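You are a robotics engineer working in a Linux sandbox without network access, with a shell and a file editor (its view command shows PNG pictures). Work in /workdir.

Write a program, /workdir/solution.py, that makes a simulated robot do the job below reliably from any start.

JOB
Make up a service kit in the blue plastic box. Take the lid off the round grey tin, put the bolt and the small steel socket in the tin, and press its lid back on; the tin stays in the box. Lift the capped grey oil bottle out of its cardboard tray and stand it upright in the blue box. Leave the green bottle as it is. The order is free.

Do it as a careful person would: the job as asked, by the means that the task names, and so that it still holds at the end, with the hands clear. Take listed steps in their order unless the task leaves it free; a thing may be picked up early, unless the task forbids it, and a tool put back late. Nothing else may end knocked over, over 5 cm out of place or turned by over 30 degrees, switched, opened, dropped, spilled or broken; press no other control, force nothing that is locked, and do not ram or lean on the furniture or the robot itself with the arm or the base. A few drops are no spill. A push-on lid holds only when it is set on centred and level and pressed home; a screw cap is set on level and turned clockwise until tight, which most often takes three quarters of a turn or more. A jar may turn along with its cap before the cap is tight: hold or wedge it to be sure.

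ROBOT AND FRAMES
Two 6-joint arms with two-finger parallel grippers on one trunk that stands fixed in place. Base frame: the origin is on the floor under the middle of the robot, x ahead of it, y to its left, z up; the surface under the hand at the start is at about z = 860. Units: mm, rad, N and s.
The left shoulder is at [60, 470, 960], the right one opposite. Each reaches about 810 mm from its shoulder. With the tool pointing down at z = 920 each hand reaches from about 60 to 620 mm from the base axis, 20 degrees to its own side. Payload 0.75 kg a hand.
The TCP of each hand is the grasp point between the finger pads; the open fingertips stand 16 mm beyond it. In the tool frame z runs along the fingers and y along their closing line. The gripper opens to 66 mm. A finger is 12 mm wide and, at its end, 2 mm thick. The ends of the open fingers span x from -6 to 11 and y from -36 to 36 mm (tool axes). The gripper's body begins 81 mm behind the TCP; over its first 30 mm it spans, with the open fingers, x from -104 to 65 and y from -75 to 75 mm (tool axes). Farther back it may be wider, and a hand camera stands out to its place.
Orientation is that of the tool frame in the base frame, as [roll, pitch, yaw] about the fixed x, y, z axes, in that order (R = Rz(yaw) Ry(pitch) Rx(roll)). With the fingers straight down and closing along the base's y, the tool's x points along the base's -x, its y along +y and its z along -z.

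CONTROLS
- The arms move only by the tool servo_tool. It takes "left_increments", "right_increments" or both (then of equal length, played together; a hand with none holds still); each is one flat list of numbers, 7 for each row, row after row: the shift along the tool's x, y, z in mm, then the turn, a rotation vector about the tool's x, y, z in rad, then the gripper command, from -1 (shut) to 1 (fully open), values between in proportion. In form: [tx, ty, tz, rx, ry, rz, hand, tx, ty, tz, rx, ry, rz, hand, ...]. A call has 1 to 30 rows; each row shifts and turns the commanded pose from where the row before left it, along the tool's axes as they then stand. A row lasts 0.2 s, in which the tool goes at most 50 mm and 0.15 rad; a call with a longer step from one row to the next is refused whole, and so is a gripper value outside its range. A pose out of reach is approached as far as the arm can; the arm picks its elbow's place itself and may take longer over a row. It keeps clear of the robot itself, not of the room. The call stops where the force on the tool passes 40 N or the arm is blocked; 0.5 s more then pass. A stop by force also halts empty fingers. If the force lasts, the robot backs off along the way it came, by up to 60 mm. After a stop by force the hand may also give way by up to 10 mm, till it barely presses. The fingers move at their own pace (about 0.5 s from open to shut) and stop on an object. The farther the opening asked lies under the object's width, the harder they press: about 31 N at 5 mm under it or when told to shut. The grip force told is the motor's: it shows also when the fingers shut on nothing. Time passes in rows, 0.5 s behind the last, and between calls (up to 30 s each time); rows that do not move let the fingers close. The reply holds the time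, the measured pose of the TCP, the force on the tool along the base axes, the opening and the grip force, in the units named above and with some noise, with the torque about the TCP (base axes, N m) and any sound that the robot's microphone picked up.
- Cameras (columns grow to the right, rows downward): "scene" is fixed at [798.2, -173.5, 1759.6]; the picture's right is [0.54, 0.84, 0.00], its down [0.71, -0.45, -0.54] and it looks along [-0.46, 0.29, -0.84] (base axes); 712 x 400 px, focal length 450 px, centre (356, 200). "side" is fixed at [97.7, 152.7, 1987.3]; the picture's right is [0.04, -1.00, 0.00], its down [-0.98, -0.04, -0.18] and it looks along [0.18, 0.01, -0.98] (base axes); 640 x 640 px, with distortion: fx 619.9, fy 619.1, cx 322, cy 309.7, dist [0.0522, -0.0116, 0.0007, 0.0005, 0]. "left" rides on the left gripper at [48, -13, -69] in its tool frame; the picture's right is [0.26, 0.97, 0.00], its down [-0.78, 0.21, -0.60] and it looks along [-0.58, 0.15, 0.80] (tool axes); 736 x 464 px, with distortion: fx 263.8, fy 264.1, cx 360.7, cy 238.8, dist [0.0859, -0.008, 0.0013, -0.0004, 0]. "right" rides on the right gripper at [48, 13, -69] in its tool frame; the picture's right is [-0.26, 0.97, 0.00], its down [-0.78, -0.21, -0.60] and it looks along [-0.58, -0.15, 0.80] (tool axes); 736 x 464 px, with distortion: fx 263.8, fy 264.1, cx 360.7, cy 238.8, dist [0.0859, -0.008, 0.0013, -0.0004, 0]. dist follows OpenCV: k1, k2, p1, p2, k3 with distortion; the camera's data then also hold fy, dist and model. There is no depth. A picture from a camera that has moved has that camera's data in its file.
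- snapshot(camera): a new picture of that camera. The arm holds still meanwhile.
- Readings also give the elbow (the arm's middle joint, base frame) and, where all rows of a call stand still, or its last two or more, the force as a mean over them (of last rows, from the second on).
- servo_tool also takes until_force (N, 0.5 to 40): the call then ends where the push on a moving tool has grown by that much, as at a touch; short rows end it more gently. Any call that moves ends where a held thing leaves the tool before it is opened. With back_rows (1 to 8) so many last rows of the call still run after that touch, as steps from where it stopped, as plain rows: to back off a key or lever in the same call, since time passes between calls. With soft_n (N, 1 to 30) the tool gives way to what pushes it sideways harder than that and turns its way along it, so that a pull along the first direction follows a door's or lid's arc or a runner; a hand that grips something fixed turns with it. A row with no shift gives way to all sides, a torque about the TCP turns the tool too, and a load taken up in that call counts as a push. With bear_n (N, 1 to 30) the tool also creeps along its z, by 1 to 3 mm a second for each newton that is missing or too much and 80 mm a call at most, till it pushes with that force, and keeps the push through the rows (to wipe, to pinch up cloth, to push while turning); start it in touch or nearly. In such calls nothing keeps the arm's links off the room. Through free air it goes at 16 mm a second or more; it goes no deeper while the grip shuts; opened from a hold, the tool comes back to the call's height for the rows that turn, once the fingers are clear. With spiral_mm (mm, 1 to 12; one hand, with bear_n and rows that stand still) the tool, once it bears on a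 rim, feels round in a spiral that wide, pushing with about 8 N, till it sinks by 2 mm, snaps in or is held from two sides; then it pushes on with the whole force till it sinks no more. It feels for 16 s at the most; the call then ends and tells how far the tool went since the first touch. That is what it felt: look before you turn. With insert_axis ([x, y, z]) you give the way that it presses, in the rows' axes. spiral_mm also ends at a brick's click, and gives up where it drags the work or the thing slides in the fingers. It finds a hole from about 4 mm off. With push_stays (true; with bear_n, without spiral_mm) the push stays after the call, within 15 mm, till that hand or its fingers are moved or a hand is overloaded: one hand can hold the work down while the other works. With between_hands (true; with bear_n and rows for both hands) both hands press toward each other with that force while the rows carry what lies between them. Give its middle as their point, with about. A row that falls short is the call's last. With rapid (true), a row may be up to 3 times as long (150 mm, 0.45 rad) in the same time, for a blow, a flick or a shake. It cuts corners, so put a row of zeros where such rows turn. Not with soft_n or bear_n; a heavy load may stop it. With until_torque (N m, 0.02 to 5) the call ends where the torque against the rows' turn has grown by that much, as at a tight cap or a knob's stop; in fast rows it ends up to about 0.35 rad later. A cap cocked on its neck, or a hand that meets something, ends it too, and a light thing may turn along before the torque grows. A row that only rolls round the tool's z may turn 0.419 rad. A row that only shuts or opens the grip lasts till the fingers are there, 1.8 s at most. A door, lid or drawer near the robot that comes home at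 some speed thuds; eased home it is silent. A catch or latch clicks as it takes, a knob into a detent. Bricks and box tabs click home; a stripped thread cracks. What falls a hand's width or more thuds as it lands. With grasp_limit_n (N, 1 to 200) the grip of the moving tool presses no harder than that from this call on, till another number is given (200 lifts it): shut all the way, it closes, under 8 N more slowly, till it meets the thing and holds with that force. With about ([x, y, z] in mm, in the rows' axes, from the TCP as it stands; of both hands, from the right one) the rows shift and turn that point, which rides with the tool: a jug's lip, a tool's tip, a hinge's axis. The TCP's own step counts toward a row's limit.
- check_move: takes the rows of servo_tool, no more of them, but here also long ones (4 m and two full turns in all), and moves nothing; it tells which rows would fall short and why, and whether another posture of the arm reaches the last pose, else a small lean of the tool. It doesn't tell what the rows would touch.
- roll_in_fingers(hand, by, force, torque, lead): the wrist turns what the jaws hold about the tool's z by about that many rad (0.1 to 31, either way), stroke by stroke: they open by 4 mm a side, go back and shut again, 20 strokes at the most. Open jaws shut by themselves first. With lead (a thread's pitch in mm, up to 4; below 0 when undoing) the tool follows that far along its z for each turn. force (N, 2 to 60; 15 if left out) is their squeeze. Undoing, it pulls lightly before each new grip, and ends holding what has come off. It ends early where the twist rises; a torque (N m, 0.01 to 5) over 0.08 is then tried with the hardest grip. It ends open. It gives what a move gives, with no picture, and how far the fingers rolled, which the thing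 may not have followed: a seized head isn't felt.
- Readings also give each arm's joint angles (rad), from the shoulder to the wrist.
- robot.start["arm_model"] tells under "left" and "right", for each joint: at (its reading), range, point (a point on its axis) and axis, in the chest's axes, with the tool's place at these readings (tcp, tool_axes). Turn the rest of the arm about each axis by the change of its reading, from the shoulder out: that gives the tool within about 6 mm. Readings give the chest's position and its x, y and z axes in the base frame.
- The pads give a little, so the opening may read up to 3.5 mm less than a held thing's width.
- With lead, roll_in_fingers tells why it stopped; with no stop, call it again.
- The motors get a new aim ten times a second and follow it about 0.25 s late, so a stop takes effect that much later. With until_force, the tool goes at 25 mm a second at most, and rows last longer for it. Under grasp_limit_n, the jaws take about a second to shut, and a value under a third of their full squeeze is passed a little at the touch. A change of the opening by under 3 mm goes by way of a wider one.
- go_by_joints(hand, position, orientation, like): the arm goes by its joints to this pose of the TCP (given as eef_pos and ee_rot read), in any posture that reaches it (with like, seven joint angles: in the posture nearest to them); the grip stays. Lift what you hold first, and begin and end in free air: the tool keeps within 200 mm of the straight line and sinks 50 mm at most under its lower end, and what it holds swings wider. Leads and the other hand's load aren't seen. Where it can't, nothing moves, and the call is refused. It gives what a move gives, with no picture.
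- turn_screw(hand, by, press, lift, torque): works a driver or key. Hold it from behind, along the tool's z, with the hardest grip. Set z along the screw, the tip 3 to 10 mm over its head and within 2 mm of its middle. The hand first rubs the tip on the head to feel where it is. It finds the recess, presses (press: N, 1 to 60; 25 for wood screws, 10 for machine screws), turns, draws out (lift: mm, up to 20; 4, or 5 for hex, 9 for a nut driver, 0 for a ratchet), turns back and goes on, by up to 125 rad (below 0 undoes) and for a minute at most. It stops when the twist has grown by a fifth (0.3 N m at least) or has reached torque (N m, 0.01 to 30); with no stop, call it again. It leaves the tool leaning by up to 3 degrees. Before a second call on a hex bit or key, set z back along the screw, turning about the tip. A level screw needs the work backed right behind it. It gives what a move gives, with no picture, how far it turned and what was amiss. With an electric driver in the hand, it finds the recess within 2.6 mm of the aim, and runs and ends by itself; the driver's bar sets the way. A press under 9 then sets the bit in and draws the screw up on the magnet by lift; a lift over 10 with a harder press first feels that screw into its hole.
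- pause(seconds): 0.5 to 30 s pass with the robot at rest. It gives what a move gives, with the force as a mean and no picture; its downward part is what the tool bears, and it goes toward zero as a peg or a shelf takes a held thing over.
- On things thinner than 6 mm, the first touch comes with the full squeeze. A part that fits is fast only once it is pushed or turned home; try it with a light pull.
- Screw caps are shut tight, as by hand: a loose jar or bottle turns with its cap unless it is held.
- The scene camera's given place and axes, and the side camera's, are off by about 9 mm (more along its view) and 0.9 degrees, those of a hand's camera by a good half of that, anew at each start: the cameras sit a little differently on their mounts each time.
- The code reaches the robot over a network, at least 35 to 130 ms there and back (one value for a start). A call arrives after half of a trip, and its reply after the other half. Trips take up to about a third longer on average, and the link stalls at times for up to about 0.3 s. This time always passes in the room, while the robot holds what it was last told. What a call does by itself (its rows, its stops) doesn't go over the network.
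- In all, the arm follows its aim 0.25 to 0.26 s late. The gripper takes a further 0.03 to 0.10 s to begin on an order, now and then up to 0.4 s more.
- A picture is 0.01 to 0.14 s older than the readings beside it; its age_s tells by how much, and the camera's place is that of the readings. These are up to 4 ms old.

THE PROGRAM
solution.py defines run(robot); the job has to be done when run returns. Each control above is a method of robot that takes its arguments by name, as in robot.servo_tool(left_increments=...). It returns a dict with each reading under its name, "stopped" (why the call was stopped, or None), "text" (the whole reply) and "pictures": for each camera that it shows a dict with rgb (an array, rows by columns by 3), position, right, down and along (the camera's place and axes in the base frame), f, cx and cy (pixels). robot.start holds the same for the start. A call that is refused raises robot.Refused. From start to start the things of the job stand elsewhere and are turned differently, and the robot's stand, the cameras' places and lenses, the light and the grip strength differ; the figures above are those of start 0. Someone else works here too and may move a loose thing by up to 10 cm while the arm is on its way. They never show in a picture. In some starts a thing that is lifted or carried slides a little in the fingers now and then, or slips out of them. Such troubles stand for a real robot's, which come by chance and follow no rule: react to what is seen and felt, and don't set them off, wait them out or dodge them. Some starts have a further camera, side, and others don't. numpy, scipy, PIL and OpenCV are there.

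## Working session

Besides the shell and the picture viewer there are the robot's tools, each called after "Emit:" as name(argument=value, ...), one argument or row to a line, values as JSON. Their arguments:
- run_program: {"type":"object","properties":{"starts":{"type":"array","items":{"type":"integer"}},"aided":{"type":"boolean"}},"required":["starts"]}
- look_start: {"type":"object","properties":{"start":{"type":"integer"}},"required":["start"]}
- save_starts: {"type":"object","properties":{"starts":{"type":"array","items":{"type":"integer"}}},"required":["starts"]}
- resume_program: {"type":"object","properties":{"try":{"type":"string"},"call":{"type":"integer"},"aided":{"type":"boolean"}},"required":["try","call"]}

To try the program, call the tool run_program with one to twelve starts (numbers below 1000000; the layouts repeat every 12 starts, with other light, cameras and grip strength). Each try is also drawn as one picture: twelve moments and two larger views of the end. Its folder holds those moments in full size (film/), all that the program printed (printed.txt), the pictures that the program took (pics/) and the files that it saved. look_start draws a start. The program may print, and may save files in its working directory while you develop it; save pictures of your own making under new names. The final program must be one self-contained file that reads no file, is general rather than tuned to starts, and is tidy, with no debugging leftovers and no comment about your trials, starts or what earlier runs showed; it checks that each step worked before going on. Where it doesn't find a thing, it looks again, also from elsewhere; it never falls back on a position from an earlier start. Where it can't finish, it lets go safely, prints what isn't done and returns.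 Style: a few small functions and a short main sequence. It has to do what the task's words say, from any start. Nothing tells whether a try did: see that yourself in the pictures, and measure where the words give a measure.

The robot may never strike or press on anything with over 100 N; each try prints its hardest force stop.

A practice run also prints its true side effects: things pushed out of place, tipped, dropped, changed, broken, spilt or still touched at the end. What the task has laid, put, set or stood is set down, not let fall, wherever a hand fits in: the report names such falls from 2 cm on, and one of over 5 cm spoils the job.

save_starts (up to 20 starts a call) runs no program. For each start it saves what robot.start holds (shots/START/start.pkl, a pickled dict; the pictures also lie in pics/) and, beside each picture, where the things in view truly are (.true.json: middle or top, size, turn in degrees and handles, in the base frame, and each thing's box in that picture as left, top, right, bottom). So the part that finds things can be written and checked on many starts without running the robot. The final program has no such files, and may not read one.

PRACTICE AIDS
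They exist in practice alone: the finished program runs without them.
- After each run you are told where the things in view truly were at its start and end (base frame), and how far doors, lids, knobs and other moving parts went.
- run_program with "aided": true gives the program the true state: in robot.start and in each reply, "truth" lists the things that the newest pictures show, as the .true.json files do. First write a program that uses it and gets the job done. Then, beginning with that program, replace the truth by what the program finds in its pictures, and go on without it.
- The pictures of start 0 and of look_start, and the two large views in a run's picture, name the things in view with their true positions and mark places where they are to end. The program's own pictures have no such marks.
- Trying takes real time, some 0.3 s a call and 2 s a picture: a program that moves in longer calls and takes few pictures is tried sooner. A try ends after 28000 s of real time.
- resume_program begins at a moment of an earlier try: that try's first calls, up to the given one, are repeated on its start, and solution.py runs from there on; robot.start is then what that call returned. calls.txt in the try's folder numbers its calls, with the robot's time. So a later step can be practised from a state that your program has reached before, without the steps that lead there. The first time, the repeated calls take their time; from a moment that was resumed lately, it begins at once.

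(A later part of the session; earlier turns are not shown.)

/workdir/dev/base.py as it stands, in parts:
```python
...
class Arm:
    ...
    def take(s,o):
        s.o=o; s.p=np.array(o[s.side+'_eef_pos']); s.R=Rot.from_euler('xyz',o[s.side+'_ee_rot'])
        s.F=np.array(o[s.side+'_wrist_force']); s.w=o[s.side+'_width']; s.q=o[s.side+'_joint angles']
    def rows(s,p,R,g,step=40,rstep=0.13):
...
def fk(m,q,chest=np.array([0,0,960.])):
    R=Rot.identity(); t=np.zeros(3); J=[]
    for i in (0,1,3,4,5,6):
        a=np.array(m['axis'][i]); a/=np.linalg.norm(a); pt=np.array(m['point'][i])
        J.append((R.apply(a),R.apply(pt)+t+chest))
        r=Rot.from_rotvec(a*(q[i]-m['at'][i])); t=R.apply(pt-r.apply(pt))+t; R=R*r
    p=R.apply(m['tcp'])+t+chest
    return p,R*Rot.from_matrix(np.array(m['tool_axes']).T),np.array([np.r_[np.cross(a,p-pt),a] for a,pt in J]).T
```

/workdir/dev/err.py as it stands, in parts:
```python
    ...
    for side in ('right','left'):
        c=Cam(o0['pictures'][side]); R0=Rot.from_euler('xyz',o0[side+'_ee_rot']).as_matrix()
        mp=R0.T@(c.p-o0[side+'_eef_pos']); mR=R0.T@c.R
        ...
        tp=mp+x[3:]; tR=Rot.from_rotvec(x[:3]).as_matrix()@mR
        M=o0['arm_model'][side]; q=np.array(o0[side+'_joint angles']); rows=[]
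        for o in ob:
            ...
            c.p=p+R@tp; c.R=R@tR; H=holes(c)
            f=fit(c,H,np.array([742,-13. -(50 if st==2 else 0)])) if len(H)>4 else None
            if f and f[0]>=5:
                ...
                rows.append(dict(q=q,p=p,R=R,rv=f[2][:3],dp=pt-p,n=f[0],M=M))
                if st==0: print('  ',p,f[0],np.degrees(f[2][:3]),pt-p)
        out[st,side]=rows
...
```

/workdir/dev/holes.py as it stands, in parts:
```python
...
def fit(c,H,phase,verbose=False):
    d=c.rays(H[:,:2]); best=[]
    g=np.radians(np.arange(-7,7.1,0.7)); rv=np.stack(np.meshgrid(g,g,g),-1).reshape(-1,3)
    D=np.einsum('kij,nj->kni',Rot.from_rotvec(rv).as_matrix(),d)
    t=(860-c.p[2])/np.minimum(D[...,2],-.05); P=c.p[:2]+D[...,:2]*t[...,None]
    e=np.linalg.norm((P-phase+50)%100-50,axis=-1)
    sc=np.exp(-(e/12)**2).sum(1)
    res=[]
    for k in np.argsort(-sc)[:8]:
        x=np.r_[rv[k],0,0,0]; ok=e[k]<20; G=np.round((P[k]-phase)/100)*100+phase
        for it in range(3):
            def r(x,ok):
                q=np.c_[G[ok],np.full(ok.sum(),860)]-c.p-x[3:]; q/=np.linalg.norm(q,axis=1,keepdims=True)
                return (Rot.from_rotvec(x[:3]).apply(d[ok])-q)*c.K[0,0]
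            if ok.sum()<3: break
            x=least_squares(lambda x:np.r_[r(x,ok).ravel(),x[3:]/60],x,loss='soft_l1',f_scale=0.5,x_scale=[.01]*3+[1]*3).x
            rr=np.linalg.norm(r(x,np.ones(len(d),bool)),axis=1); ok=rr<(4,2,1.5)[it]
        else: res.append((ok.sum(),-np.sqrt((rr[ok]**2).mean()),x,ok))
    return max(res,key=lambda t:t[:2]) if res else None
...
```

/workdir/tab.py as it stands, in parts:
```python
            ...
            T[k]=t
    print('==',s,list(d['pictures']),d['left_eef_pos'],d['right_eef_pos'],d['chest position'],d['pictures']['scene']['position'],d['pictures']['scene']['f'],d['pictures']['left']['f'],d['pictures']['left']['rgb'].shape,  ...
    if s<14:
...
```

```bash
cd /workdir/dev; cat > err2.py <<'E'
from cam import *
from base import fk
out=pickle.load(open('err.pkl','rb'))
def skew(v): return np.array([[0,-v[2],v[1]],[v[2],0,-v[0]],[-v[1],v[0],0]])
def feats(r,kind):
    p,R,J=fk(r['M'],r['q']); R=R.as_matrix(); B=[J]; s=[.03]*6
    B.append(np.r_[np.eye(3),np.zeros((3,3))]); s+=[5,5,2]
    B.append(np.r_[-skew(p-[350,0,860]),np.eye(3)]); s+=[.005]*3
    B.append(np.r_[R,np.zeros((3,3))]); s+=[1]*3
    B.append(np.r_[np.zeros((3,3)),R]); s+=[.007]*3
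    if kind>=1:
        w=p-200*R[:,2]; Jw=J[2]-np.cross(J[3:].T,p-w)[:,2]
        B.append((J*J[2]/500)[:,1:5]); s+=[.02]*4
        B.append((J*Jw/500)[:,1:3]); s+=[.02]*2
    q=r['q'][[0,1,3,4,5,6]]
    if kind>=2:
        B+= [J*np.sin(q),J*np.cos(q)]; s+=[.015]*12
    if kind>=3:
        B+= [J*np.sin(2*q),J*np.cos(2*q)]; s+=[.005]*12
    return np.hstack(B)*s
W=np.array([1/.7]*3+[1/.002]*3)
for kind in (0,1,2,3):
  print('kind',kind)
  for k,rows in out.items():
    A=np.array([feats(r,kind)*W[:,None] for r in rows]); y=np.array([np.r_[r['dp'],r['rv']]*W for r in rows]); E=[]
    for i in range(len(rows)):
        a=np.delete(A,i,0).reshape(-1,A.shape[2]); b=np.delete(y,i,0).ravel()
        x=np.linalg.solve(a.T@a+np.eye(a.shape[1]),a.T@b); E.append((y[i]-A[i]@x)/W)
    E=np.array(E); y=y/W
    print('  ',k,len(rows),'LOO',np.sqrt((E[:,:3]**2).mean(0)),np.degrees(np.sqrt((E[:,3:]**2).mean(0))).round(2).tolist(),*(('mean',y[:,:3].mean(0),np.degrees(y[:,3:].mean(0)),'sd',y[:,:3].std(0),np.degrees(y[:,3:].std(0))) if kind==0 else ()))
E
python3 err2.py
```

```text
kind 0
   (0, 'right') 16 LOO [0.7 1.5 0.9] [0.08, 0.05, 0.03] mean [-2.1  1.2 -4.8] [-1.8 -1.2 -2.4] sd [1.9 1.6 0.6] [0.8 0.6 0.4]
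   (0, 'left') 9 LOO [0.8 1.3 1.2] [0.11, 0.15, 0.07] mean [-9.2 -7.5  0.3] [-4.5  4.6  1.9] sd [1.2 1.3 1.8] [0.4 0.5 1.2]
   (1, 'right') 17 LOO [0.8 1.2 0.9] [0.06, 0.06, 0.02] mean [-3.8  1.7 -4.2] [ 0.2 -0.3 -0.7] sd [1.5 1.9 1. ] [0.4 0.2 0.1]
   (1, 'left') 9 LOO [0.7 0.7 1.1] [0.08, 0.1, 0.04] mean [-4.1 -4.6 -3. ] [-1.7  2.  -1.6] sd [0.9 0.7 1. ] [0.3 0.5 0.6]
   (2, 'right') 13 LOO [0.7 1.5 0.9] [0.16, 0.08, 0.05] mean [-5.2 -1.9 -4.7] [1.5 3.3 2.9] sd [1.8 4.5 1.3] [1.3 0.6 0.5]
   (2, 'left') 11 LOO [1.  1.1 1.2] [0.13, 0.19, 0.04] mean [ 0.  -6.4 -7.5] [ 0.8 -1.1 -1.9] sd [1.3 1.6 1. ] [0.4 0.5 0.2]
kind 1
   (0, 'right') 16 LOO [0.8 1.4 0.8] [0.09, 0.05, 0.03]
   (0, 'left') 9 LOO [0.7 1.2 1. ] [0.14, 0.12, 0.06]
   (1, 'right') 17 LOO [0.9 1.2 0.8] [0.07, 0.05, 0.02]
   (1, 'left') 9 LOO [0.7 0.6 0.8] [0.09, 0.07, 0.03]
   (2, 'right') 13 LOO [0.7 1.6 0.8] [0.18, 0.1, 0.04]
   (2, 'left') 11 LOO [1.1 1.  1. ] [0.11, 0.17, 0.03]
kind 2
   (0, 'right') 16 LOO [0.4 0.7 0.4] [0.1, 0.07, 0.1]
   (0, 'left') 9 LOO [0.7 1.  0.8] [0.15, 0.13, 0.07]
   (1, 'right') 17 LOO [0.4 0.5 0.5] [0.08, 0.07, 0.09]
   (1, 'left') 9 LOO [0.6 0.4 0.4] [0.11, 0.08, 0.07]
   (2, 'right') 13 LOO [0.3 1.  0.5] [0.19, 0.11, 0.09]
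   (2, 'left') 11 LOO [0.8 0.7 1. ] [0.13, 0.17, 0.08]
kind 3
   (0, 'right') 16 LOO [0.3 0.7 0.5] [0.1, 0.08, 0.1]
   (0, 'left') 9 LOO [0.7 1.  0.8] [0.15, 0.13, 0.07]
   (1, 'right') 17 LOO [0.4 0.5 0.5] [0.08, 0.07, 0.1]
   (1, 'left') 9 LOO [0.6 0.4 0.4] [0.11, 0.08, 0.08]
   (2, 'right') 13 LOO [0.3 1.1 0.6] [0.19, 0.12, 0.09]
   (2, 'left') 11 LOO [0.8 0.6 1. ] [0.14, 0.17, 0.09]
```

```bash
cd /workdir/dev; cat > err3.py <<'E'
from cam import *
from base import fk
out=pickle.load(open('err.pkl','rb'))
def skew(v): return np.array([[0,-v[2],v[1]],[v[2],0,-v[0]],[-v[1],v[0],0]])
def feats(r,kind):
    p,R,J=fk(r['M'],r['q']); R=R.as_matrix(); B=[J]; s=[.04]*6
    B.append(np.r_[np.eye(3),np.zeros((3,3))]); s+=[20]*3
    B.append(np.r_[-skew(p-[350,0,860]),np.eye(3)]); s+=[.005]*3
    B.append(np.r_[R,np.zeros((3,3))]); s+=[kind[0]]*3
    B.append(np.r_[np.zeros((3,3)),R]); s+=[.007]*3
    w=p-200*R[:,2]; Jw=J[2]-np.cross(J[3:].T,p-w)[:,2]
    B.append((J*J[2]/500)[:,1:5]); s+=[kind[1]]*4
    B.append((J*Jw/500)[:,1:3]); s+=[kind[1]]*2
    B.append(np.r_[np.kron(np.eye(3),(p-[350,0,1000])/200),np.zeros((3,9))]); s+=[kind[2]]*9
    return np.hstack(B),np.array(s)
W=np.array([1/.3]*3+[1/.001]*3)
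for kind in ((1,1e-6,1e-6),(10,1e-6,1e-6),(10,.02,1e-6),(1,.02,3)):
  print('kind',kind)
  for k,rows in out.items():
    s=feats(rows[0],kind)[1]
    A=np.array([feats(r,kind)[0]*s*W[:,None] for r in rows]); y=np.array([np.r_[r['dp'],r['rv']]*W for r in rows]); E=[]
    for i in range(len(rows)):
        a=np.delete(A,i,0).reshape(-1,A.shape[2]); b=np.delete(y,i,0).ravel()
        x=np.linalg.solve(a.T@a+np.eye(a.shape[1]),a.T@b); E.append((y[i]-A[i]@x)/W)
    E=np.array(E); x=x*s
    print('  ',k,'LOO',np.sqrt((E[:,:3]**2).mean(0)),np.degrees(np.sqrt((E[:,3:]**2).mean(0))).round(2).tolist(),np.degrees(x[:6]),x[6:9],np.degrees(x[9:12]),x[12:15],np.degrees(x[15:18]),np.degrees(x[18:24]) if kind[1]>.01 else '')
E
python3 err3.py
```

```text
kind (1, 1e-06, 1e-06)
   (0, 'right') LOO [0.8 1.3 0.9] [0.08, 0.08, 0.03] [ 0.7 -0.7 -0.7 -2.2  1.5  3. ] [ -3.    3.1 -14.3] [-0.4  0.2  0. ] [-2.9 -0.2  0.4] [ 0.1 -0.5  0.1] 
   (0, 'left') LOO [0.7 1.4 1.2] [0.11, 0.13, 0.07] [-1.8 -0.  -0.1  6.1 -1.1  1.2] [-5.7 -2.9  2.2] [-0.7 -0.   0. ] [-1.5  0.3  2.2] [-0.1 -0.2 -0. ] 
   (1, 'right') LOO [0.8 1.1 0.8] [0.07, 0.07, 0.02] [ 0.1 -0.7 -0.7 -0.   0.9  0.8] [ -5.    1.  -12.8] [-0.2  0.4 -0. ] [-2.9 -0.7  0.4] [ 0.3 -0.4  0. ] 
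   (1, 'left') LOO [0.5 0.7 1.1] [0.07, 0.11, 0.04] [-0.7 -0.4  0.3  2.7 -0.1 -1.9] [-1.9 -5.  -2. ] [-0.5  0.2  0. ] [-1.2 -0.4  2.3] [-0.2 -0.2  0.1] 
   (2, 'right') LOO [0.7 1.4 0.8] [0.17, 0.09, 0.05] [-1.3 -0.2 -0.6  4.2  2.9 -3.8] [ 3.9 -3.  -8.3] [-0.2 -0.3 -0. ] [-2.8 -0.7  1.8] [ 0.5 -0.2 -0.1] 
   (2, 'left') LOO [1.  1.3 1.2] [0.12, 0.21, 0.04] [ 0.2 -0.7  1.7 -0.5 -0.5 -1.8] [ 1.4 -7.8 -2.4] [ 0.2 -0.2  0. ] [-1.9  0.7  1.1] [-0.3 -0.4  0.1] 
kind (10, 1e-06, 1e-06)
   (0, 'right') LOO [0.8 1.3 0.8] [0.08, 0.08, 0.03] [ 0.7 -0.7 -0.7 -2.2  1.5  3. ] [ -3.    3.1 -14.1] [-0.4  0.2  0. ] [-2.9 -0.2  0.5] [ 0.1 -0.5  0.1] 
   (0, 'left') LOO [0.6 1.5 1.2] [0.11, 0.13, 0.07] [-1.8 -0.  -0.1  6.1 -1.1  1.2] [-5.6 -3.   2.5] [-0.7 -0.1  0. ] [-1.6  0.3  2.6] [-0.1 -0.2 -0. ] 
   (1, 'right') LOO [0.8 1.1 0.8] [0.07, 0.07, 0.02] [ 0.1 -0.7 -0.7 -0.   0.9  0.8] [ -5.    1.  -12.7] [-0.2  0.4 -0. ] [-3.  -0.7  0.5] [ 0.3 -0.4  0. ] 
   (1, 'left') LOO [0.5 0.8 1.1] [0.07, 0.11, 0.04] [-0.7 -0.4  0.3  2.7 -0.1 -1.9] [-1.8 -5.1 -1.7] [-0.5  0.2  0. ] [-1.3 -0.5  2.7] [-0.2 -0.2  0.1] 
   (2, 'right') LOO [0.7 1.4 0.8] [0.17, 0.09, 0.05] [-1.3 -0.2 -0.5  4.2  2.9 -3.8] [ 3.9 -3.1 -7.7] [-0.2 -0.3 -0. ] [-2.9 -0.7  2.2] [ 0.5 -0.2 -0.1] 
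   (2, 'left') LOO [0.9 1.3 1.2] [0.12, 0.21, 0.04] [ 0.2 -0.7  1.7 -0.5 -0.5 -1.8] [ 1.4 -7.7 -2.3] [ 0.2 -0.2  0. ] [-2.   0.7  1.3] [-0.3 -0.4  0.1] 
kind (10, 0.02, 1e-06)
   (0, 'right') LOO [0.8 1.3 0.9] [0.08, 0.08, 0.03] [ 0.7 -1.1  0.4 -2.3  1.4  3. ] [ -1.9   3.7 -12.8] [-0.4  0.2  0. ] [-2.9 -0.2  1.4] [ 0.  -0.5  0.1] [ 0.1  0.7  1.  -1.  -0.3  0.6]
   (0, 'left') LOO [0.7 1.3 0.8] [0.16, 0.1, 0.07] [-1.9  1.5  0.5  6.2 -1.2  1.1] [-7.6  0.8  0.7] [-0.5 -0.1  0. ] [-2.1  0.5 -0.5] [-0.1 -0.2 -0. ] [-0.3  0.2 -0.   1.   1.3  2. ]
   (1, 'right') LOO [0.8 1.1 0.9] [0.07, 0.07, 0.02] [ 0.1 -0.9  1.3 -0.   0.7  0.8] [ -4.    1.5 -12.1] [-0.1  0.3 -0. ] [-2.9 -0.7  0.4] [ 0.3 -0.4  0. ] [-0.2  1.2  1.1 -0.9  0.1  1.6]
   (1, 'left') LOO [0.5 0.8 0.6] [0.1, 0.08, 0.03] [-0.8  0.2  1.7  2.7 -0.3 -1.9] [-2.7 -3.1 -3.1] [-0.4  0.1  0. ] [-1.6 -0.5 -0. ] [-0.1 -0.2  0.1] [-0.6  0.6  0.3  0.7  1.   2. ]
   (2, 'right') LOO [0.7 1.5 0.9] [0.18, 0.1, 0.04] [-1.2 -0.8  1.8  4.1  2.7 -3.7] [ 5.4 -2.3 -6.5] [-0.1 -0.4 -0. ] [-3.  -0.6  2.1] [ 0.5 -0.2 -0.1] [-0.7  1.7  0.6 -1.2  0.3  1.4]
   (2, 'left') LOO [1.  1.2 0.9] [0.1, 0.18, 0.05] [ 0.2  0.4  3.4 -0.3 -0.7 -1.8] [ 1.1 -5.4 -3.2] [ 0.3 -0.4  0. ] [-2.2  0.9 -2. ] [-0.2 -0.5  0.1] [-0.8  1.5  0.5  0.2  1.5  1.9]
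kind (1, 0.02, 3)
   (0, 'right') LOO [0.3 0.2 0.2] [0.07, 0.06, 0.03] [ 0.6  0.1 -0.6 -2.3  0.6  2.9] [-5.7 -2.5 -4.5] [-0.2  0.1  0. ] [-2.6  0.9  0.6] [ 0.  -0.5  0.1] [-0.6 -0.   0.1  0.4  0.5 -0. ]
   (0, 'left') LOO [0.7 1.1 0.4] [0.19, 0.08, 0.07] [-1.9  1.6 -0.5  6.1 -1.   1.1] [-7.4  0.3  4.1] [-0.8 -0.1  0. ] [-2.3  0.1  0.4] [-0.1 -0.1 -0. ] [-0.2  0.4 -0.   0.5  1.2  0.4]
   (1, 'right') LOO [0.3 0.4 0.2] [0.06, 0.06, 0.02] [ 0.1 -0.   0.1 -0.1  0.1  0.8] [-5.6 -4.4 -4.2] [ 0.   0.2 -0. ] [-2.6  0.4  0.6] [ 0.3 -0.3  0. ] [-0.4  0.4 -0.1  0.1  0.4  0.3]
   (1, 'left') LOO [0.6 0.3 0.3] [0.11, 0.09, 0.04] [-0.8  0.6  0.5  2.7 -0.3 -1.9] [-5.  -3.5  0.4] [-0.5  0.1  0. ] [-1.4 -0.4  0.4] [-0.2 -0.1  0.1] [-0.5  0.5  0.   0.4  0.8  0.5]
   (2, 'right') LOO [0.7 0.9 0.3] [0.18, 0.11, 0.04] [-1.2 -0.5  2.8  4.   0.6 -3.8] [ 3.3 -8.4  5.8] [ 0.  -0.4 -0. ] [-2.3  0.8  1. ] [ 0.5 -0.1 -0.1] [-1.   1.4  0.1 -0.6  0.6  0.4]
   (2, 'left') LOO [1.  0.6 1.2] [0.15, 0.2, 0.04] [ 0.2  1.3  2.6 -0.6 -0.8 -1.8] [-2.5 -5.   3.3] [ 0.  -0.3  0. ] [-2.4  0.9  0.4] [-0.2 -0.4  0.1] [-0.4  1.2  0.2  0.1  1.4  1.2]
```

```bash
cd /workdir/dev; sed -i 's/(P-phase+50)%100-50/(P-phase+50.8)%101.6-50.8/; s/np.round((P\[k\]-phase)\/100)\*100/np.round((P[k]-phase)\/101.6)*101.6/' holes.py; sed -i 's/np.array(\[742,-13. -(50 if st==2 else 0)\])/np.array([345,-112. -(50 if st==2 else 0)])/; s/if st==0: print/if 0: print/' err.py; python3 err.py >/dev/null; sed -i 's/for kind in .*/for kind in ((5,1e-6,1e-6),(5,.02,1e-6),(5,.02,3)):/' err3.py; python3 err3.py
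```

```text
kind (5, 1e-06, 1e-06)
   (0, 'right') LOO [0.3 0.3 0.1] [0.07, 0.05, 0.03] [ 0.7 -0.1 -0.2 -2.3  0.5  2.9] [-1.5  1.  -2.5] [-0.2  0.1  0. ] [-1.9  1.1  0.6] [ 0.  -0.5  0.1] 
   (0, 'left') LOO [0.6 0.9 0.7] [0.12, 0.11, 0.07] [-1.8  0.6 -0.5  6.1 -1.2  1.2] [-6.3  3.   9.8] [-0.9 -0.1  0. ] [-1.3  0.5  2. ] [-0.1 -0.2 -0. ] 
   (1, 'right') LOO [0.2 0.4 0.1] [0.06, 0.05, 0.02] [ 0.1 -0.2  0.  -0.1 -0.2  0.7] [-3.3 -1.1  0. ] [ 0.   0.3 -0. ] [-2.   0.6  0.9] [ 0.3 -0.3  0. ] 
   (1, 'left') LOO [0.4 0.4 0.5] [0.08, 0.09, 0.04] [-0.8  0.2 -0.1  2.6 -0.2 -1.9] [-2.4  0.9  5.6] [-0.6  0.1  0. ] [-1.1 -0.3  2. ] [-0.2 -0.2  0.1] 
   (2, 'right') LOO [0.5 0.9 0.3] [0.16, 0.09, 0.04] [-1.3  0.3  0.6  4.1  1.3 -3.8] [ 5.2 -4.9  6.1] [-0.  -0.4 -0. ] [-2.   0.9  1.3] [ 0.5 -0.2 -0.1] 
   (2, 'left') LOO [0.7 0.6 0.9] [0.13, 0.2, 0.04] [ 0.2  0.1  0.9 -0.4 -0.4 -1.8] [ 0.9 -0.4  4.5] [ 0.2 -0.3 -0. ] [-1.5  1.   1.2] [-0.3 -0.4  0.1] 
kind (5, 0.02, 1e-06)
   (0, 'right') LOO [0.3 0.3 0.1] [0.07, 0.06, 0.03] [ 0.7 -0.3 -0.3 -2.3  0.5  3. ] [-1.3  1.2 -2.2] [-0.2  0.1  0. ] [-1.9  1.1  0.8] [ 0.  -0.4  0.1] [-0.1 -0.1  0.1 -0.1 -0.1 -0.3]
   (0, 'left') LOO [0.6 0.8 0.6] [0.16, 0.1, 0.07] [-1.9  1.5 -1.3  6.1 -1.1  1.1] [-8.1  5.6  8.3] [-0.8 -0.1  0. ] [-1.7  0.6  0.5] [-0.1 -0.1 -0. ] [-0.1 -0.5 -0.1  0.9  0.6  0.3]
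   (1, 'right') LOO [0.2 0.4 0.1] [0.06, 0.06, 0.02] [ 0.1 -0.2  0.2 -0.1 -0.2  0.7] [-3.2 -1.   0. ] [ 0.   0.3 -0. ] [-2.   0.6  0.8] [ 0.3 -0.3  0. ] [-0.1  0.1 -0.1  0.   0.   0.1]
   (1, 'left') LOO [0.5 0.4 0.4] [0.08, 0.09, 0.04] [-0.8  0.3 -0.1  2.6 -0.2 -1.9] [-3.1  1.7  4.4] [-0.6  0.1  0. ] [-1.2 -0.3  0.8] [-0.2 -0.1  0.1] [-0.5  0.   0.   0.6  0.4  0.2]
   (2, 'right') LOO [0.5 1.  0.3] [0.18, 0.1, 0.04] [-1.2  0.   1.8  4.   1.3 -3.8] [ 5.4 -4.6  5.6] [ 0.  -0.4 -0. ] [-2.1  0.9  0.3] [ 0.5 -0.1 -0.1] [-0.7  0.5 -0.   0.2  0.5  1.2]
   (2, 'left') LOO [0.7 0.6 1. ] [0.12, 0.19, 0.04] [ 0.2  0.4  1.4 -0.4 -0.4 -1.8] [0.8 0.3 3.2] [ 0.2 -0.3 -0. ] [-1.6  1.1 -0.6] [-0.3 -0.5  0.1] [-0.6  0.7  0.3  0.3  0.7  0.2]
kind (5, 0.02, 3)
   (0, 'right') LOO [0.3 0.2 0.2] [0.07, 0.06, 0.03] [ 0.6  0.  -0.7 -2.3  0.6  2.9] [-2.8  0.4 -1.5] [-0.2  0.1  0. ] [-2.   1.1  0.1] [ 0.  -0.5  0.1] [-0.4 -0.3  0.1  0.5  0.2  0.1]
   (0, 'left') LOO [0.7 1.2 0.5] [0.18, 0.08, 0.07] [-1.9  1.4 -0.1  6.1 -1.4  1.1] [-4.8  3.5  9.2] [-0.8 -0.1  0. ] [-1.8 -0.   1.3] [-0.1 -0.1 -0. ] [ 0.1  0.2 -0.   0.4  0.8  0.5]
   (1, 'right') LOO [0.2 0.4 0.2] [0.07, 0.06, 0.02] [ 0.1 -0.1  0.  -0.1  0.   0.8] [-2.6 -1.5 -1.3] [ 0.   0.2 -0. ] [-1.9  0.7  0.3] [ 0.3 -0.3  0. ] [-0.1  0.1 -0.1  0.1  0.1  0.4]
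   (1, 'left') LOO [0.5 0.4 0.4] [0.11, 0.09, 0.04] [-0.8  0.4  0.9  2.7 -0.7 -1.9] [-2.4 -0.5  5.7] [-0.5  0.1  0. ] [-0.9 -0.6  0.9] [-0.2 -0.1  0.1] [-0.3  0.3  0.   0.4  0.6  0.6]
   (2, 'right') LOO [0.7 0.9 0.4] [0.18, 0.11, 0.04] [-1.2 -0.6  2.8  4.   0.3 -3.8] [ 6.2 -5.1 10.8] [ 0.1 -0.4 -0. ] [-1.7  1.2  1.4] [ 0.5 -0.1 -0.1] [-0.5  0.7  0.1 -0.6 -0.   0.5]
   (2, 'left') LOO [0.8 0.6 1.2] [0.14, 0.19, 0.04] [ 0.2  1.1  2.8 -0.6 -1.  -1.8] [ 0.4 -1.5  6.9] [ 0.  -0.3 -0. ] [-1.7  0.8  0.5] [-0.3 -0.4  0.1] [-0.3  1.1  0.2  0.   1.2  1.2]
```

```bash
mkdir -p /workdir/src; cd /workdir/src; cat > 10_head.py <<'E'
"""Make up the service kit: bolt and socket into the tin, lid back on, oil bottle into the box.

Each arm calibrates itself on the bench's grid of holes, so that pictures and moves share one
frame. Things are found by fitting their known shapes to the pictures. Units: mm, rad, N.
"""
import itertools

import cv2
import numpy as np
from scipy import ndimage
from scipy.spatial.transform import Rotation

BENCH = 860.0
HOLE_PITCH = 101.6
UP = np.array([0.0, 0.0, 1.0])


class Trouble(Exception):
    """A step could not be done."""


# ---------------------------------------------------------------- geometry

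def turn(vector):
    return cv2.Rodrigues(np.asarray(vector, float))[0]


def rotvec(matrix):
    return Rotation.from_matrix(matrix).as_rotvec()


def length(vector):
    return np.linalg.norm(vector, axis=-1)


def unit(vector):
    return vector / length(vector)[..., None]


def toward(angle):
    return np.array([np.cos(angle), np.sin(angle), 0.0])


def bearing(vector):
    return np.arctan2(vector[1], vector[0])


def wrapped(angle, period=2 * np.pi):
    return (angle + period / 2) % period - period / 2


def lattice(*axes):
    return np.stack(np.meshgrid(*axes, indexing="ij"), -1)


def at_height(place, z):
    return np.array([place[0], place[1], z], float)


def attitude(heading, lean=0.0, lean_to=None):
    """Tool axes: fingers down, camera facing `heading`, fingertips leaning toward `lean_to`."""
    side = np.cross(toward(heading if lean_to is None else lean_to), UP)
    return turn(lean * side) @ turn(heading * UP) @ np.diag([-1.0, 1.0, -1.0])


def slopes(function, x, steps):
    """A function's value and its Jacobian by finite differences."""
    value = function(x)
    return value, np.stack([(function(x + d) - value) / d.sum() for d in np.diag(steps)], -1)

E
cat > 20_view.py <<'E'

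# ---------------------------------------------------------------- pictures

class View:
    """A picture with the place, axes and lens of its camera."""

    def __init__(self, picture):
        self.rgb = np.ascontiguousarray(picture["rgb"][..., :3], np.uint8)
        self.place = np.array(picture["position"], float)
        self.axes = turn(rotvec(np.transpose([picture[k] for k in ("right", "down", "along")])))
        self.focal = np.array([picture["f"], picture.get("fy", picture["f"])], float)
        self.centre = np.array([picture["cx"], picture["cy"]], float)
        self.lens = np.array(picture.get("dist", np.zeros(5)), float)
        self.grey = cv2.cvtColor(self.rgb, cv2.COLOR_RGB2GRAY).astype(np.float32)

    def project(self, points):
        local = (points - self.place) @ self.axes
        x, y = (local[..., i] / np.maximum(local[..., 2], 1e-3) for i in (0, 1))
        k1, k2, p1, p2, k3 = self.lens
        r2 = np.minimum(x * x + y * y, 4)
        gain = 1 + r2 * (k1 + r2 * (k2 + r2 * k3)) + 2 * (p1 * y.clip(-2, 2) + p2 * x.clip(-2, 2))
        return np.stack([x * gain + p2 * r2, y * gain + p1 * r2], -1) * self.focal + self.centre

    def rays(self, pixels):
        flat = ((np.asarray(pixels, float) - self.centre) / self.focal).reshape(-1, 1, 2)
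        flat = cv2.undistortPointsIter(flat, np.eye(3), self.lens, None, None, (3, 20, 1e-8))[:, 0]
        return unit(np.c_[flat, np.ones(len(flat))]) @ self.axes.T

    def on_level(self, pixels, z):
        """Where the rays of these pixels meet the level z."""
        rays = self.rays(pixels)
        return self.place + rays * ((z - self.place[2]) / np.minimum(rays[:, 2], -1e-3))[:, None]


def sample(image, pixels, outside=np.nan):
    return ndimage.map_coordinates(image, [pixels[..., 1], pixels[..., 0]], order=1, cval=outside)


def find_holes(view):
    """The pixels of the small round dark spots on the bench."""
    grey = cv2.GaussianBlur(view.grey, (0, 0), 0.7)
    ground = cv2.morphologyEx(grey, cv2.MORPH_CLOSE, np.ones((31, 31), np.uint8))
    shade = grey / np.maximum(ground, 1)
    labels, _ = ndimage.label((shade < 0.66) & (ground > 60))
    holes = []
    for index, (rows, columns) in enumerate(ndimage.find_objects(labels), 1):
        y, x = np.nonzero(labels[rows, columns] == index)
        around = shade[max(rows.start - 3, 0):rows.stop + 3, max(columns.start - 3, 0):columns.stop + 3]
        if not 2 < len(x) < 900 or around.shape != (y.max() + 7, x.max() + 7):
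            continue
        if min(around[[0, -1]].min(), around[:, [0, -1]].min()) < 0.7:
            continue
        pixel = np.average([x, y], 1, 1 - around[y + 3, x + 3]) + [columns.start, rows.start]
        spot = view.on_level(pixel + [[0, 0], [1, 0], [0, 1]], BENCH)[:, :2]
        scale = spot[1:] - spot[0]
        narrow, wide = 4 * np.sqrt(np.linalg.eigvalsh(scale.T @ (np.cov(x, y) + np.eye(2) / 12) @ scale))
        if 3 < narrow and wide < min(11, 1.8 * narrow):
            holes.append(pixel)
    return np.reshape(holes, (-1, 2))


def guess_grid(view, holes):
    """Lay the holes on the bench, turning the camera so that they best form the square grid.

    Gives their places, and the place of one node of that grid.
    """
    tilt = np.radians(np.arange(-10, 10.1, 0.6))
    turns = Rotation.from_rotvec(lattice(tilt, tilt, tilt).reshape(-1, 3)).as_matrix()
    rays = view.rays(holes) @ turns.transpose(0, 2, 1)
    spots = view.place[:2] + rays[..., :2] * (BENCH - view.place[2]) / np.minimum(rays[..., 2:], -0.05)
    waves = np.exp(2j * np.pi * spots / HOLE_PITCH).sum(1)
    best = np.abs(waves).sum(1).argmax()
    return spots[best], np.angle(waves[best]) * HOLE_PITCH / (2 * np.pi)


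def robust_update(misses, mean, cov, noise, start=None):
    """Bayes update of a Gaussian by the residuals `misses(x)`, of which some may be outliers.

    Gives the new mean and covariance, and the residuals that are left.
    """
    x = mean if start is None else start
    prior = np.linalg.inv(cov)
    for width in noise * np.array([30, 10, 4, 2, 2]):
        miss, jacobian = slopes(misses, x, 1e-3 * np.sqrt(np.diag(cov)))
        weight = 1 / (1 + (miss * miss).sum(1) / width ** 2) ** 2 / (width / 2) ** 2
        information = prior + np.einsum("n,nki,nkj->ij", weight, jacobian, jacobian)
        pull = prior @ (mean - x) - np.einsum("n,nki,nk->i", weight, jacobian, miss)
        x = x + np.linalg.solve(information, pull)
    return x, np.linalg.inv(information), length(misses(x))


def fit_outline(looks, outline, guess, spread, reaches):
    """Move a shape till its outline lies where each look's image falls most steeply.

    `looks` are (view, image) pairs; `outline(view, x)` gives pixels and outward normals.
    Gives the shape's parameters and the share of its visible outline that was met.
    """
    x = guess = np.array(guess, float)
    for reach in reaches:
        steps = np.arange(-reach - 1, reach + 1.1, 0.25)
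        edges = []
        for view, image in looks:
            pixels, normals = outline(view, x)
            profile = sample(image, pixels[:, None] + steps[:, None] * normals[:, None])
            fall = np.nan_to_num(profile[:, :-8] - profile[:, 8:])
            clear = fall.max(1) > max(0.25 * np.percentile(fall.max(1), 80), 1e-3)
            edge = pixels + normals * steps[4 + fall.argmax(1), None]
            edges.append((view, edge[clear], normals[clear], clear, np.isfinite(profile).all(1).sum()))

        def misses(x):
            return np.concatenate([((outline(view, x)[0][clear] - edge) * normals).sum(1, keepdims=True)
                                   for view, edge, normals, clear, _ in edges])

        x, _, left = robust_update(misses, guess, np.diag(np.square(spread)), max(0.4, reach / 8), x)
    return x, (left < 1).sum() / max(sum(e[-1] for e in edges), 30)

E
cat > 30_arm.py <<'E'

# ---------------------------------------------------------------- arms

JOINTS = [0, 1, 3, 4, 5, 6]
OPEN = 66.0
FINGERTIP = 16.0
FINGER_EDGE = np.array([[10.4, 11.0, -8], [5.7, 0.4, 16], [-4.5, 0.2, 16], [-12.2, 2.0, -8]])
PAD_MIDDLE = np.array([2.3, 0.0, 0.0])
# An arm's errors: joint zeros, shift and tilt of its foot, shift of the pads, turn of the camera,
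# and last a shift and a turn that hold for one picture only.
ARM_ERRORS = np.repeat([0.05, 12, 0.003, 1.2, 0.005, 0.3, 0.001], [6, 3, 3, 3, 3, 3, 3])


def finger_outline(view, mount):
    """The edges of the open fingers, for a camera shifted and turned on its mount (tool frame)."""
    shares = np.linspace(0.12, 0.88, 12)[:, None, None]
    sides = [(FINGER_EDGE + [0, OPEN / 2, 0]) * [1, side, 1] for side in (1, -1)]
    starts, ends = np.vstack([sides[0][:-1], sides[1][1:]]), np.vstack([sides[0][1:], sides[1][:-1]])
    here, ahead = (view.project(view.place + (starts + s * (ends - starts) - view.place - mount[:3])
                                @ turn(mount[3:])).reshape(-1, 2) for s in (shares, shares + 0.01))
    return here, unit(ahead - here) @ [[0, 1], [-1, 0]]


class Arm:
    """One arm with its gripper and camera, moved by the true pose of the middle of its pads."""

    def __init__(self, robot, side):
        self.robot, self.side = robot, side
        self.model = {key: np.array(value, float) for key, value in robot.start["arm_model"][side].items()}
        self.chest = np.array(robot.start["chest position"], float)
        self.shoulder = self.chest + self.model["point"][1]
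        self.errors, self.doubt = np.zeros(len(ARM_ERRORS)), np.diag(ARM_ERRORS ** 2)
        self.grid = None
        self.opening = OPEN
        self.note(robot.start)
        self.aim = self.read
        view = View(robot.start["pictures"][side])
        self.stated_mount = (view.place - self.read[0]) @ self.read[1], self.read[1].T @ view.axes
        self.mount = self.stated_mount

    def note(self, reply):
        def get(name):
            return np.array(reply[f"{self.side}_{name}"], float)

        self.read = get("eef_pos"), Rotation.from_euler("xyz", get("ee_rot")).as_matrix()
        self.joints, self.force, self.width = get("joint angles")[JOINTS], get("wrist_force"), get("width")

    # ---- kinematics

    def chain(self, joints):
        """The tool's place and axes at these joint angles, and each joint's place and axis."""
        axes, shift, pivots, hinges = np.eye(3), self.chest, [], []
        for index, angle in zip(JOINTS, joints):
            point, hinge = self.model["point"][index], unit(self.model["axis"][index])
            pivots.append(shift + axes @ point)
            hinges.append(axes @ hinge)
            axes = axes @ turn(hinge * (angle - self.model["at"][index]))
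            shift = pivots[-1] - axes @ point
        return (shift + axes @ self.model["tcp"], axes @ self.model["tool_axes"].T,
                np.array(pivots), np.array(hinges))

    def corrected(self, read, joints, errors):
        """The true pose that belongs to a pose as read."""
        place, axes = self.chain(joints)[:2]
        true_place, true_axes = self.chain(joints + errors[:6])[:2]
        tilt = turn(errors[9:12] + errors[21:24])
        axes = tilt @ true_axes @ axes.T @ read[1]
        place = read[0] + true_place - place + errors[6:9] + errors[18:21]
        place = place + np.cross(errors[9:12], place - self.shoulder)
        return place + axes @ (PAD_MIDDLE + errors[12:15]), axes

    @property
    def pose(self):
        return self.corrected(self.read, self.joints, self.errors)

    def solve(self, place, axes):
        """The joint readings that put the pads in this pose, or None where it is out of reach."""
        joints = self.model["at"][JOINTS].copy()
        _, _, pivots, hinges = self.chain(joints)
        swing = bearing(place - self.shoulder) - bearing(pivots[-1] - self.shoulder)
        joints[0] += wrapped(swing) * np.sign(hinges[0, 2])
        for _ in range(40):
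            tool, tool_axes, pivots, hinges = self.chain(joints)
            now, now_axes = self.corrected((tool, tool_axes), joints, self.errors)
            miss = np.r_[place - now, 200 * rotvec(axes @ now_axes.T)]
            if length(miss) < 0.05:
                joints = wrapped(joints)
                low, high = self.model["range"][JOINTS].T
                margin = [0.1, 0.1, 0.3, 0.1, 0.08, 0.3]
                return joints if (np.minimum(joints - low, high - joints) > margin).all() else None
            jacobian = np.c_[np.cross(hinges, now - pivots), 200 * hinges].T
            step = np.linalg.solve(jacobian.T @ jacobian + 25 * np.eye(6), jacobian.T @ miss)
            joints += step / max(1, 2 * np.abs(step).max())
        return None

    # ---- calibration

    def calibrate_mount(self, pictures):
        """Find where the camera sits from how it sees the open fingers."""
        view = View(pictures[0])
        view.place, view.axes = self.stated_mount
        brightness = np.median([p["rgb"].max(2) for p in pictures], 0).astype(np.float32)
        dark = cv2.GaussianBlur(130 - np.minimum(brightness, 130), (0, 0), 0.8)

        def contrast(shift):
            pixels, normals = finger_outline(view, np.r_[shift, 0, 0, 0])
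            return np.minimum(sample(dark, pixels - 3 * normals, 0) - sample(dark, pixels + 3 * normals, 0), 50).sum()

        span = np.arange(-17.0, 17.1, 2)
        shift = max(lattice(span, span, 1.5 * span[2:-2]).reshape(-1, 3), key=contrast)
        mount, share = fit_outline([(view, dark)], finger_outline, np.r_[shift, 0, 0, 0],
                                   [10] * 3 + [0.005] * 3, (8, 4, 2))
        if share < 0.5:
            raise Trouble(f"the {self.side} camera does not show its fingers")
        self.mount = view.place + mount[:3], turn(mount[3:]) @ view.axes

    def register(self, picture, joints, loaded=False):
        """Learn the arm's errors from the holes in a picture, and give it its true camera pose."""
        view = View(picture)
        axes = view.axes @ self.stated_mount[1].T
        read = view.place - axes @ self.stated_mount[0], axes

        def place_camera(errors):
            place, axes = self.corrected(read, joints, errors)
            axes = axes @ turn(errors[15:18])
            view.place, view.axes = place + axes @ self.mount[0], axes @ self.mount[1]
            return view

        self.errors[18:] = self.doubt[18:] = self.doubt[:, 18:] = 0
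        self.doubt[18:, 18:] = np.diag(ARM_ERRORS[18:] * (15 if loaded else 1)) ** 2
        holes = find_holes(place_camera(self.errors))
        lost = self.doubt[0, 0] == ARM_ERRORS[0] ** 2
        if len(holes) < (6 if lost else 1):
            return view
        spots, node = guess_grid(view, holes) if lost else (view.on_level(holes, BENCH)[:, :2], self.grid)
        grid = node if self.grid is None else self.grid
        spots = spots + wrapped(grid - node, HOLE_PITCH)
        off = wrapped(spots - grid, HOLE_PITCH)
        near = length(off) < 22
        nodes = np.c_[spots - off, np.full(len(off), BENCH)][near]
        if near.any():
            errors, doubt, left = robust_update(lambda e: place_camera(e).project(nodes) - holes[near],
                                                self.errors, self.doubt, 0.6 if lost else 0.3)
            view.holes = (left < 1).sum(), len(holes)
            if (left < 1).sum() >= max(6 if lost else 1, len(left) / 2):
                self.errors, self.doubt, self.grid = errors, doubt, grid
        return place_camera(self.errors)

    def look(self, loaded=False):
        picture = self.robot.snapshot(camera=self.side)["pictures"][self.side]
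        return self.register(picture, self.joints, loaded)

    # ---- motion

    def send(self, aims, **options):
        """Command these poses row by row; give why the call was stopped, if it was."""
        rows = []
        for place, axes in aims:
            rows += [*(place - self.aim[0]) @ self.aim[1], *rotvec(self.aim[1].T @ axes), 2 * self.opening / OPEN - 1]
            self.aim = place, axes
        reply = self.robot.servo_tool(**{f"{self.side}_increments": [float(x) for x in rows]}, **options)
        self.note(reply)
        self.reply = reply
        if reply["stopped"]:
            self.aim = self.read
        return reply["stopped"]

    def line(self, place, axes, pace):
        """Rows from the present aim straight to a new one, `pace` long at most, eased at both ends."""
        start, start_axes = self.aim
        twist = rotvec(axes @ start_axes.T)
        count = int(np.ceil(1.5 * max(length(place - start) / pace, length(twist) / min(0.14, pace / 200), 0.1)))
        shares = np.arange(1, count + 1) / count
        return [(start + s * (place - start), turn(s * twist) @ start_axes) for s in shares ** 2 * (3 - 2 * shares)]

    def move(self, place, axes, pace=45, within=None):
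        """Go straight to a pose; with `within`, work off the joints' friction till it is that near."""
        joints = self.solve(place, axes)
        if joints is None:
            raise Trouble(f"the {self.side} hand cannot reach {np.round(place)}")
        stops = [joints] if abs(joints[5] - self.joints[5]) < 2.2 else [(joints + self.joints) / 2, joints]
        for stop, share in zip(stops[::-1][::-1], (0.5, 1)[-len(stops):]):
            goal = self.aim[0] + share * (self.chain(joints)[0] - self.aim[0])
            rows = self.line(goal, turn(rotvec(self.chain(stop)[1])), pace)
            for first in range(0, len(rows), 30):
                if self.send(rows[first:first + 30]):
                    raise Trouble(f"the {self.side} arm met something on its way")
        if within:
            self.settle(place, axes, within)

    def settle(self, place, axes, within):
        for attempt in range(14):
            now, now_axes = self.pose
            miss, twist = place - now, rotvec(axes @ now_axes.T)
            log('   settle', miss, np.degrees(twist), self.force)  # DEV
            if length(miss) < within and length(twist) < within / 60:
                return True
            aim = self.aim[0] + 0.8 * miss, turn(0.8 * twist) @ self.aim[1]
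            if length(aim[0] - self.read[0]) > 25 or self.send(self.line(*aim, 10) + [aim]):
                break
        return False

    def grip(self, opening, **options):
        self.opening = opening
        self.send([self.aim] * 3, **options)
        return self.width

E
cat > ../dev/devlog.py <<'E'
import pickle, time
np.set_printoptions(precision=1, suppress=True, linewidth=200)
_LOG=[None]
def log(*a):
    if _LOG[0] is None: _LOG[0]=open('dev.txt','w')
    print(*a,file=_LOG[0],flush=True)
E
cd ../dev; cat > t1.py <<'E'
import glob,time,pickle
exec(''.join(open(f).read() for f in sorted(glob.glob('../src/[123]0*.py'))))
np.set_printoptions(precision=1, suppress=True, linewidth=200)
class Rb: pass
for n in range(20):
    r=Rb(); r.start=pickle.load(open(f'../shots/{n}/start.pkl','rb')); g=None
    for side in ('right','left'):
        t=time.time(); a=Arm(r,side); a.grid=g; a.calibrate_mount([r.start['pictures'][side]]); t1=time.time()
        v=a.register(r.start['pictures'][side],a.joints); g=a.grid
        print(n,side,a.mount[0]-a.stated_mount[0]+[4,0,0],getattr(v,'holes',len(find_holes(v))),a.grid,np.degrees(a.errors[:6]),a.errors[6:9],round(t1-t,1),round(time.time()-t1,1))
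E
python3 t1.py
```

```text
0 right [-0.2 -5.5 -5.4] (np.int64(14), 14) [ 38.2 -13. ] [ 0.3 -0.   0.2 -2.9  0.4  2.5] [-6.6  2.8 -0. ] 0.9 0.2
0 left [-2.6 -0.2  4.9] (np.int64(12), 13) [ 38.2 -13. ] [-1.1 -0.8 -0.1  6.  -1.1  1.7] [-3.   2.4 -3.2] 1.1 0.2
1 right [-0.   1.6  1.4] (np.int64(13), 13) [43.1 -9.3] [-0.  -0.  -0.1 -0.3 -0.2  0.4] [-0.6  0.6 -0.1] 1.0 0.2
1 left [-5.5 -0.2  2.6] (np.int64(11), 11) [43.1 -9.3] [-0.4 -0.4 -0.   2.5 -0.1 -1.7] [ 3.4  4.  -1. ] 1.2 0.1
2 right [ 3.3  4.  -1.2] (np.int64(12), 12) [43.7 49.2] [ 0.1  0.8  0.   3.   1.3 -2.9] [ 8.3 -1.6  4.9] 0.8 0.1
2 left [ 7.9 -3.6 -7.9] (np.int64(12), 12) [43.7 49.2] [ 0.4 -0.1  0.4 -1.6  0.3 -2.1] [ 1.8  4.9 -1.6] 0.8 0.1
3 right [-1.4 -3.2  7.8] (np.int64(12), 12) [39.3 44.9] [-0.1  0.4  0.2 -1.   1.   1.6] [-2.4  3.5  3. ] 0.8 0.2
3 left [ 6.5 -0.7 -2.2] (np.int64(9), 9) [39.3 44.9] [ 0.5  0.1  0.4 -0.7  0.6 -2.1] [ 2.3  3.  -0. ] 0.8 0.1
4 right [-4.7  1.7  1.6] (np.int64(14), 14) [ 45.2 -16.9] [-0.7 -0.8 -0.1  1.4 -0.8  0.5] [-1.3 -3.4 -3.3] 0.8 0.1
4 left [-3.7 -2.1  2.1] (np.int64(11), 12) [ 45.2 -16.9] [ 1.8  0.8 -0.7 -3.6 -1.2 -0.5] [ 0.1 -6.3  0. ] 0.8 0.1
5 right [-0.9 -0.9 -2.1] (np.int64(9), 9) [38.  42.8] [ 0.6  0.3  0.2 -0.4  0.7 -0.6] [0.9 1.4 2.4] 0.8 0.1
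5 left [ 0.5  2.7 -7.3] (np.int64(15), 15) [38.  42.8] [-0.7  0.1  0.9  0.8  2.  -0.3] [1.4 2.1 3.6] 0.8 0.2
6 right [-1.4  0.5  5.8] (np.int64(11), 11) [ 40.7 -13.8] [ 0.8 -0.2 -0.  -3.7 -0.4  1.2] [-4.6  2.8 -1.4] 0.8 0.2
6 left [ 4.3 -0.1 -6.1] (np.int64(13), 13) [ 40.7 -13.8] [ 0.2  0.3 -0.3  1.5 -1.2  2.9] [-5.7 -3.5 -2.6] 0.8 0.1
7 right [ 2.6 -0.2 -0.7] (np.int64(8), 8) [-5.4 39.9] [-1.2 -0.1  0.1  2.   0.4  0.8] [ 0.6 -0.8  0.9] 0.8 0.1
7 left [  4.7  -3.8 -12.6] (np.int64(8), 8) [-5.4 39.9] [-1.1  0.1  0.1  0.4  0.9 -0.6] [4.2 1.  3.1] 0.8 0.1
8 right [-4.2 -1.5  5.8] (np.int64(14), 14) [ 45.5 -12.5] [-0.3 -0.2 -0.1  0.2 -0.1 -0. ] [ 0.4 -0.9 -0.4] 0.8 0.2
8 left [-5.  11.8  3. ] (np.int64(10), 10) [ 45.5 -12.5] [ 0.2 -0.3 -0.6  1.2 -1.4 -0.5] [ 0.1  1.2 -3.4] 0.8 0.1
9 right [-6.7 -2.2  4.1] (np.int64(10), 10) [31.6 -7.8] [ 2.4  0.2  0.3 -4.8  0.7 -0.6] [-3.3  2.9  1.8] 0.8 0.1
9 left [ 5.   1.3 -9.3] (np.int64(12), 12) [31.6 -7.8] [-0.2 -0.6  0.5  3.3  0.3  1.2] [-4.9  3.4 -2.1] 0.8 0.2
10 right [-3.   4.1  5.9] (np.int64(13), 13) [-10.9  -3.6] [ 0.6  0.5  0.   0.7  0.8 -1.9] [4.2 0.  3.2] 0.8 0.1
10 left [-5.7 -0.4  3.3] (np.int64(11), 11) [-10.9  -3.6] [ 0.5  0.1  0.4 -2.9  0.4  0.9] [-3.5  0.7 -0.9] 0.8 0.1
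11 right [  5.2   2.2 -12.9] (np.int64(16), 17) [ 42.1 -13.2] [-0.6 -0.3  0.3  0.9  0.3  0.7] [-1.5 -1.  -0.2] 0.8 0.2
11 left [-7.8 -0.7  4.8] (np.int64(13), 14) [ 42.1 -13.2] [-0.2  0.4  0.2 -0.8  0.8  1.5] [-0.7 -4.3  3.6] 0.8 0.2
12 right [ 5.9 -1.4  1.4] (np.int64(11), 11) [ 35.4 -12.2] [ 0.5 -0.2  0.3 -2.8  0.3  2.4] [-6.9  3.2 -0.6] 0.8 0.1
12 left [ 2.7  0.7 -7.1] (np.int64(14), 14) [ 35.4 -12.2] [-1.  -0.8 -0.1  6.1 -1.   2. ] [-4.5  3.7 -3.8] 0.8 0.2
13 right [-3.8  1.5  0.1] (np.int64(13), 13) [ 40.1 -12.2] [-0.  -0.2  0.2 -0.2  0.2  0.7] [-2.1 -0.5 -0.2] 0.9 0.2
13 left [ 1.1  0.5 -4.8] (np.int64(14), 14) [ 40.1 -12.2] [-0.1 -0.4 -0.1  2.9 -0.4 -1.7] [ 2.6  3.9 -1.8] 0.8 0.2
14 right [-2.9 -0.3 -0.9] (np.int64(10), 10) [44. 49.] [-0.2  0.6  0.2  3.3  1.2 -3.2] [ 9.  -1.2  4.7] 0.8 0.1
14 left [ 7.5 -0.8  2.2] (np.int64(10), 10) [44. 49.] [ 0.2 -0.1  0.4 -1.1  0.4 -2.2] [ 2.7  4.4 -1. ] 0.8 0.1
15 right [ 3.6  5.6 -1.3] (np.int64(15), 15) [39.1 39.9] [-0.2  0.2  0.4 -1.3  1.2  1.5] [-2.6  2.1  2.5] 0.8 0.2
15 left [-7.7  2.1  4.2] (np.int64(7), 7) [39.1 39.9] [ 1.   0.3  0.2 -1.2  0.5 -1.7] [ 2.3 -0.5  1.8] 0.8 0.1
16 right [ 2.1  3.3 -2.7] (np.int64(12), 13) [ 45.9 -13.6] [-0.7 -0.5 -0.3  1.5 -0.9  0.5] [-0.5 -1.7 -2.4] 0.8 0.1
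16 left [-4.5  3.2  4.7] (np.int64(11), 12) [ 45.9 -13.6] [ 1.7  0.6 -0.5 -4.  -1.3 -0.7] [ 0.  -4.7 -0.5] 0.8 0.1
17 right [  1.   -3.5 -11.3] (np.int64(10), 10) [39.7 40.2] [ 0.5  0.1  0.2 -0.5  0.4 -1. ] [ 0.9 -0.8  0.6] 0.8 0.1
17 left [ 5.6  2.  -1.9] (np.int64(12), 13) [39.7 40.2] [-0.6  0.3  0.7  0.6  1.9 -0.3] [2.2 0.6 4.3] 0.8 0.1
18 right [-2.5  0.3  6.8] (np.int64(13), 13) [ 41.5 -13.6] [ 0.8 -0.1 -0.  -3.7 -0.4  1.2] [-4.4  2.8 -1.6] 1.0 0.2
18 left [-4.4  0.1  3.2] (np.int64(8), 8) [ 41.5 -13.6] [ 0.2  0.1 -0.5  1.7 -1.6  2.3] [-5.1 -2.  -3.9] 1.0 0.1
19 right [-4.3 -5.4  2.4] (np.int64(7), 7) [-4.2 41.5] [-1.1 -0.   0.   1.4  0.2  0.9] [0.6 0.4 1.2] 0.8 0.1
19 left [-0.1 -1.  -1.9] (np.int64(9), 9) [-4.2 41.5] [-1.4  0.2  0.2  0.7  1.1 -0.8] [5.1 1.6 3.4] 0.8 0.1
```

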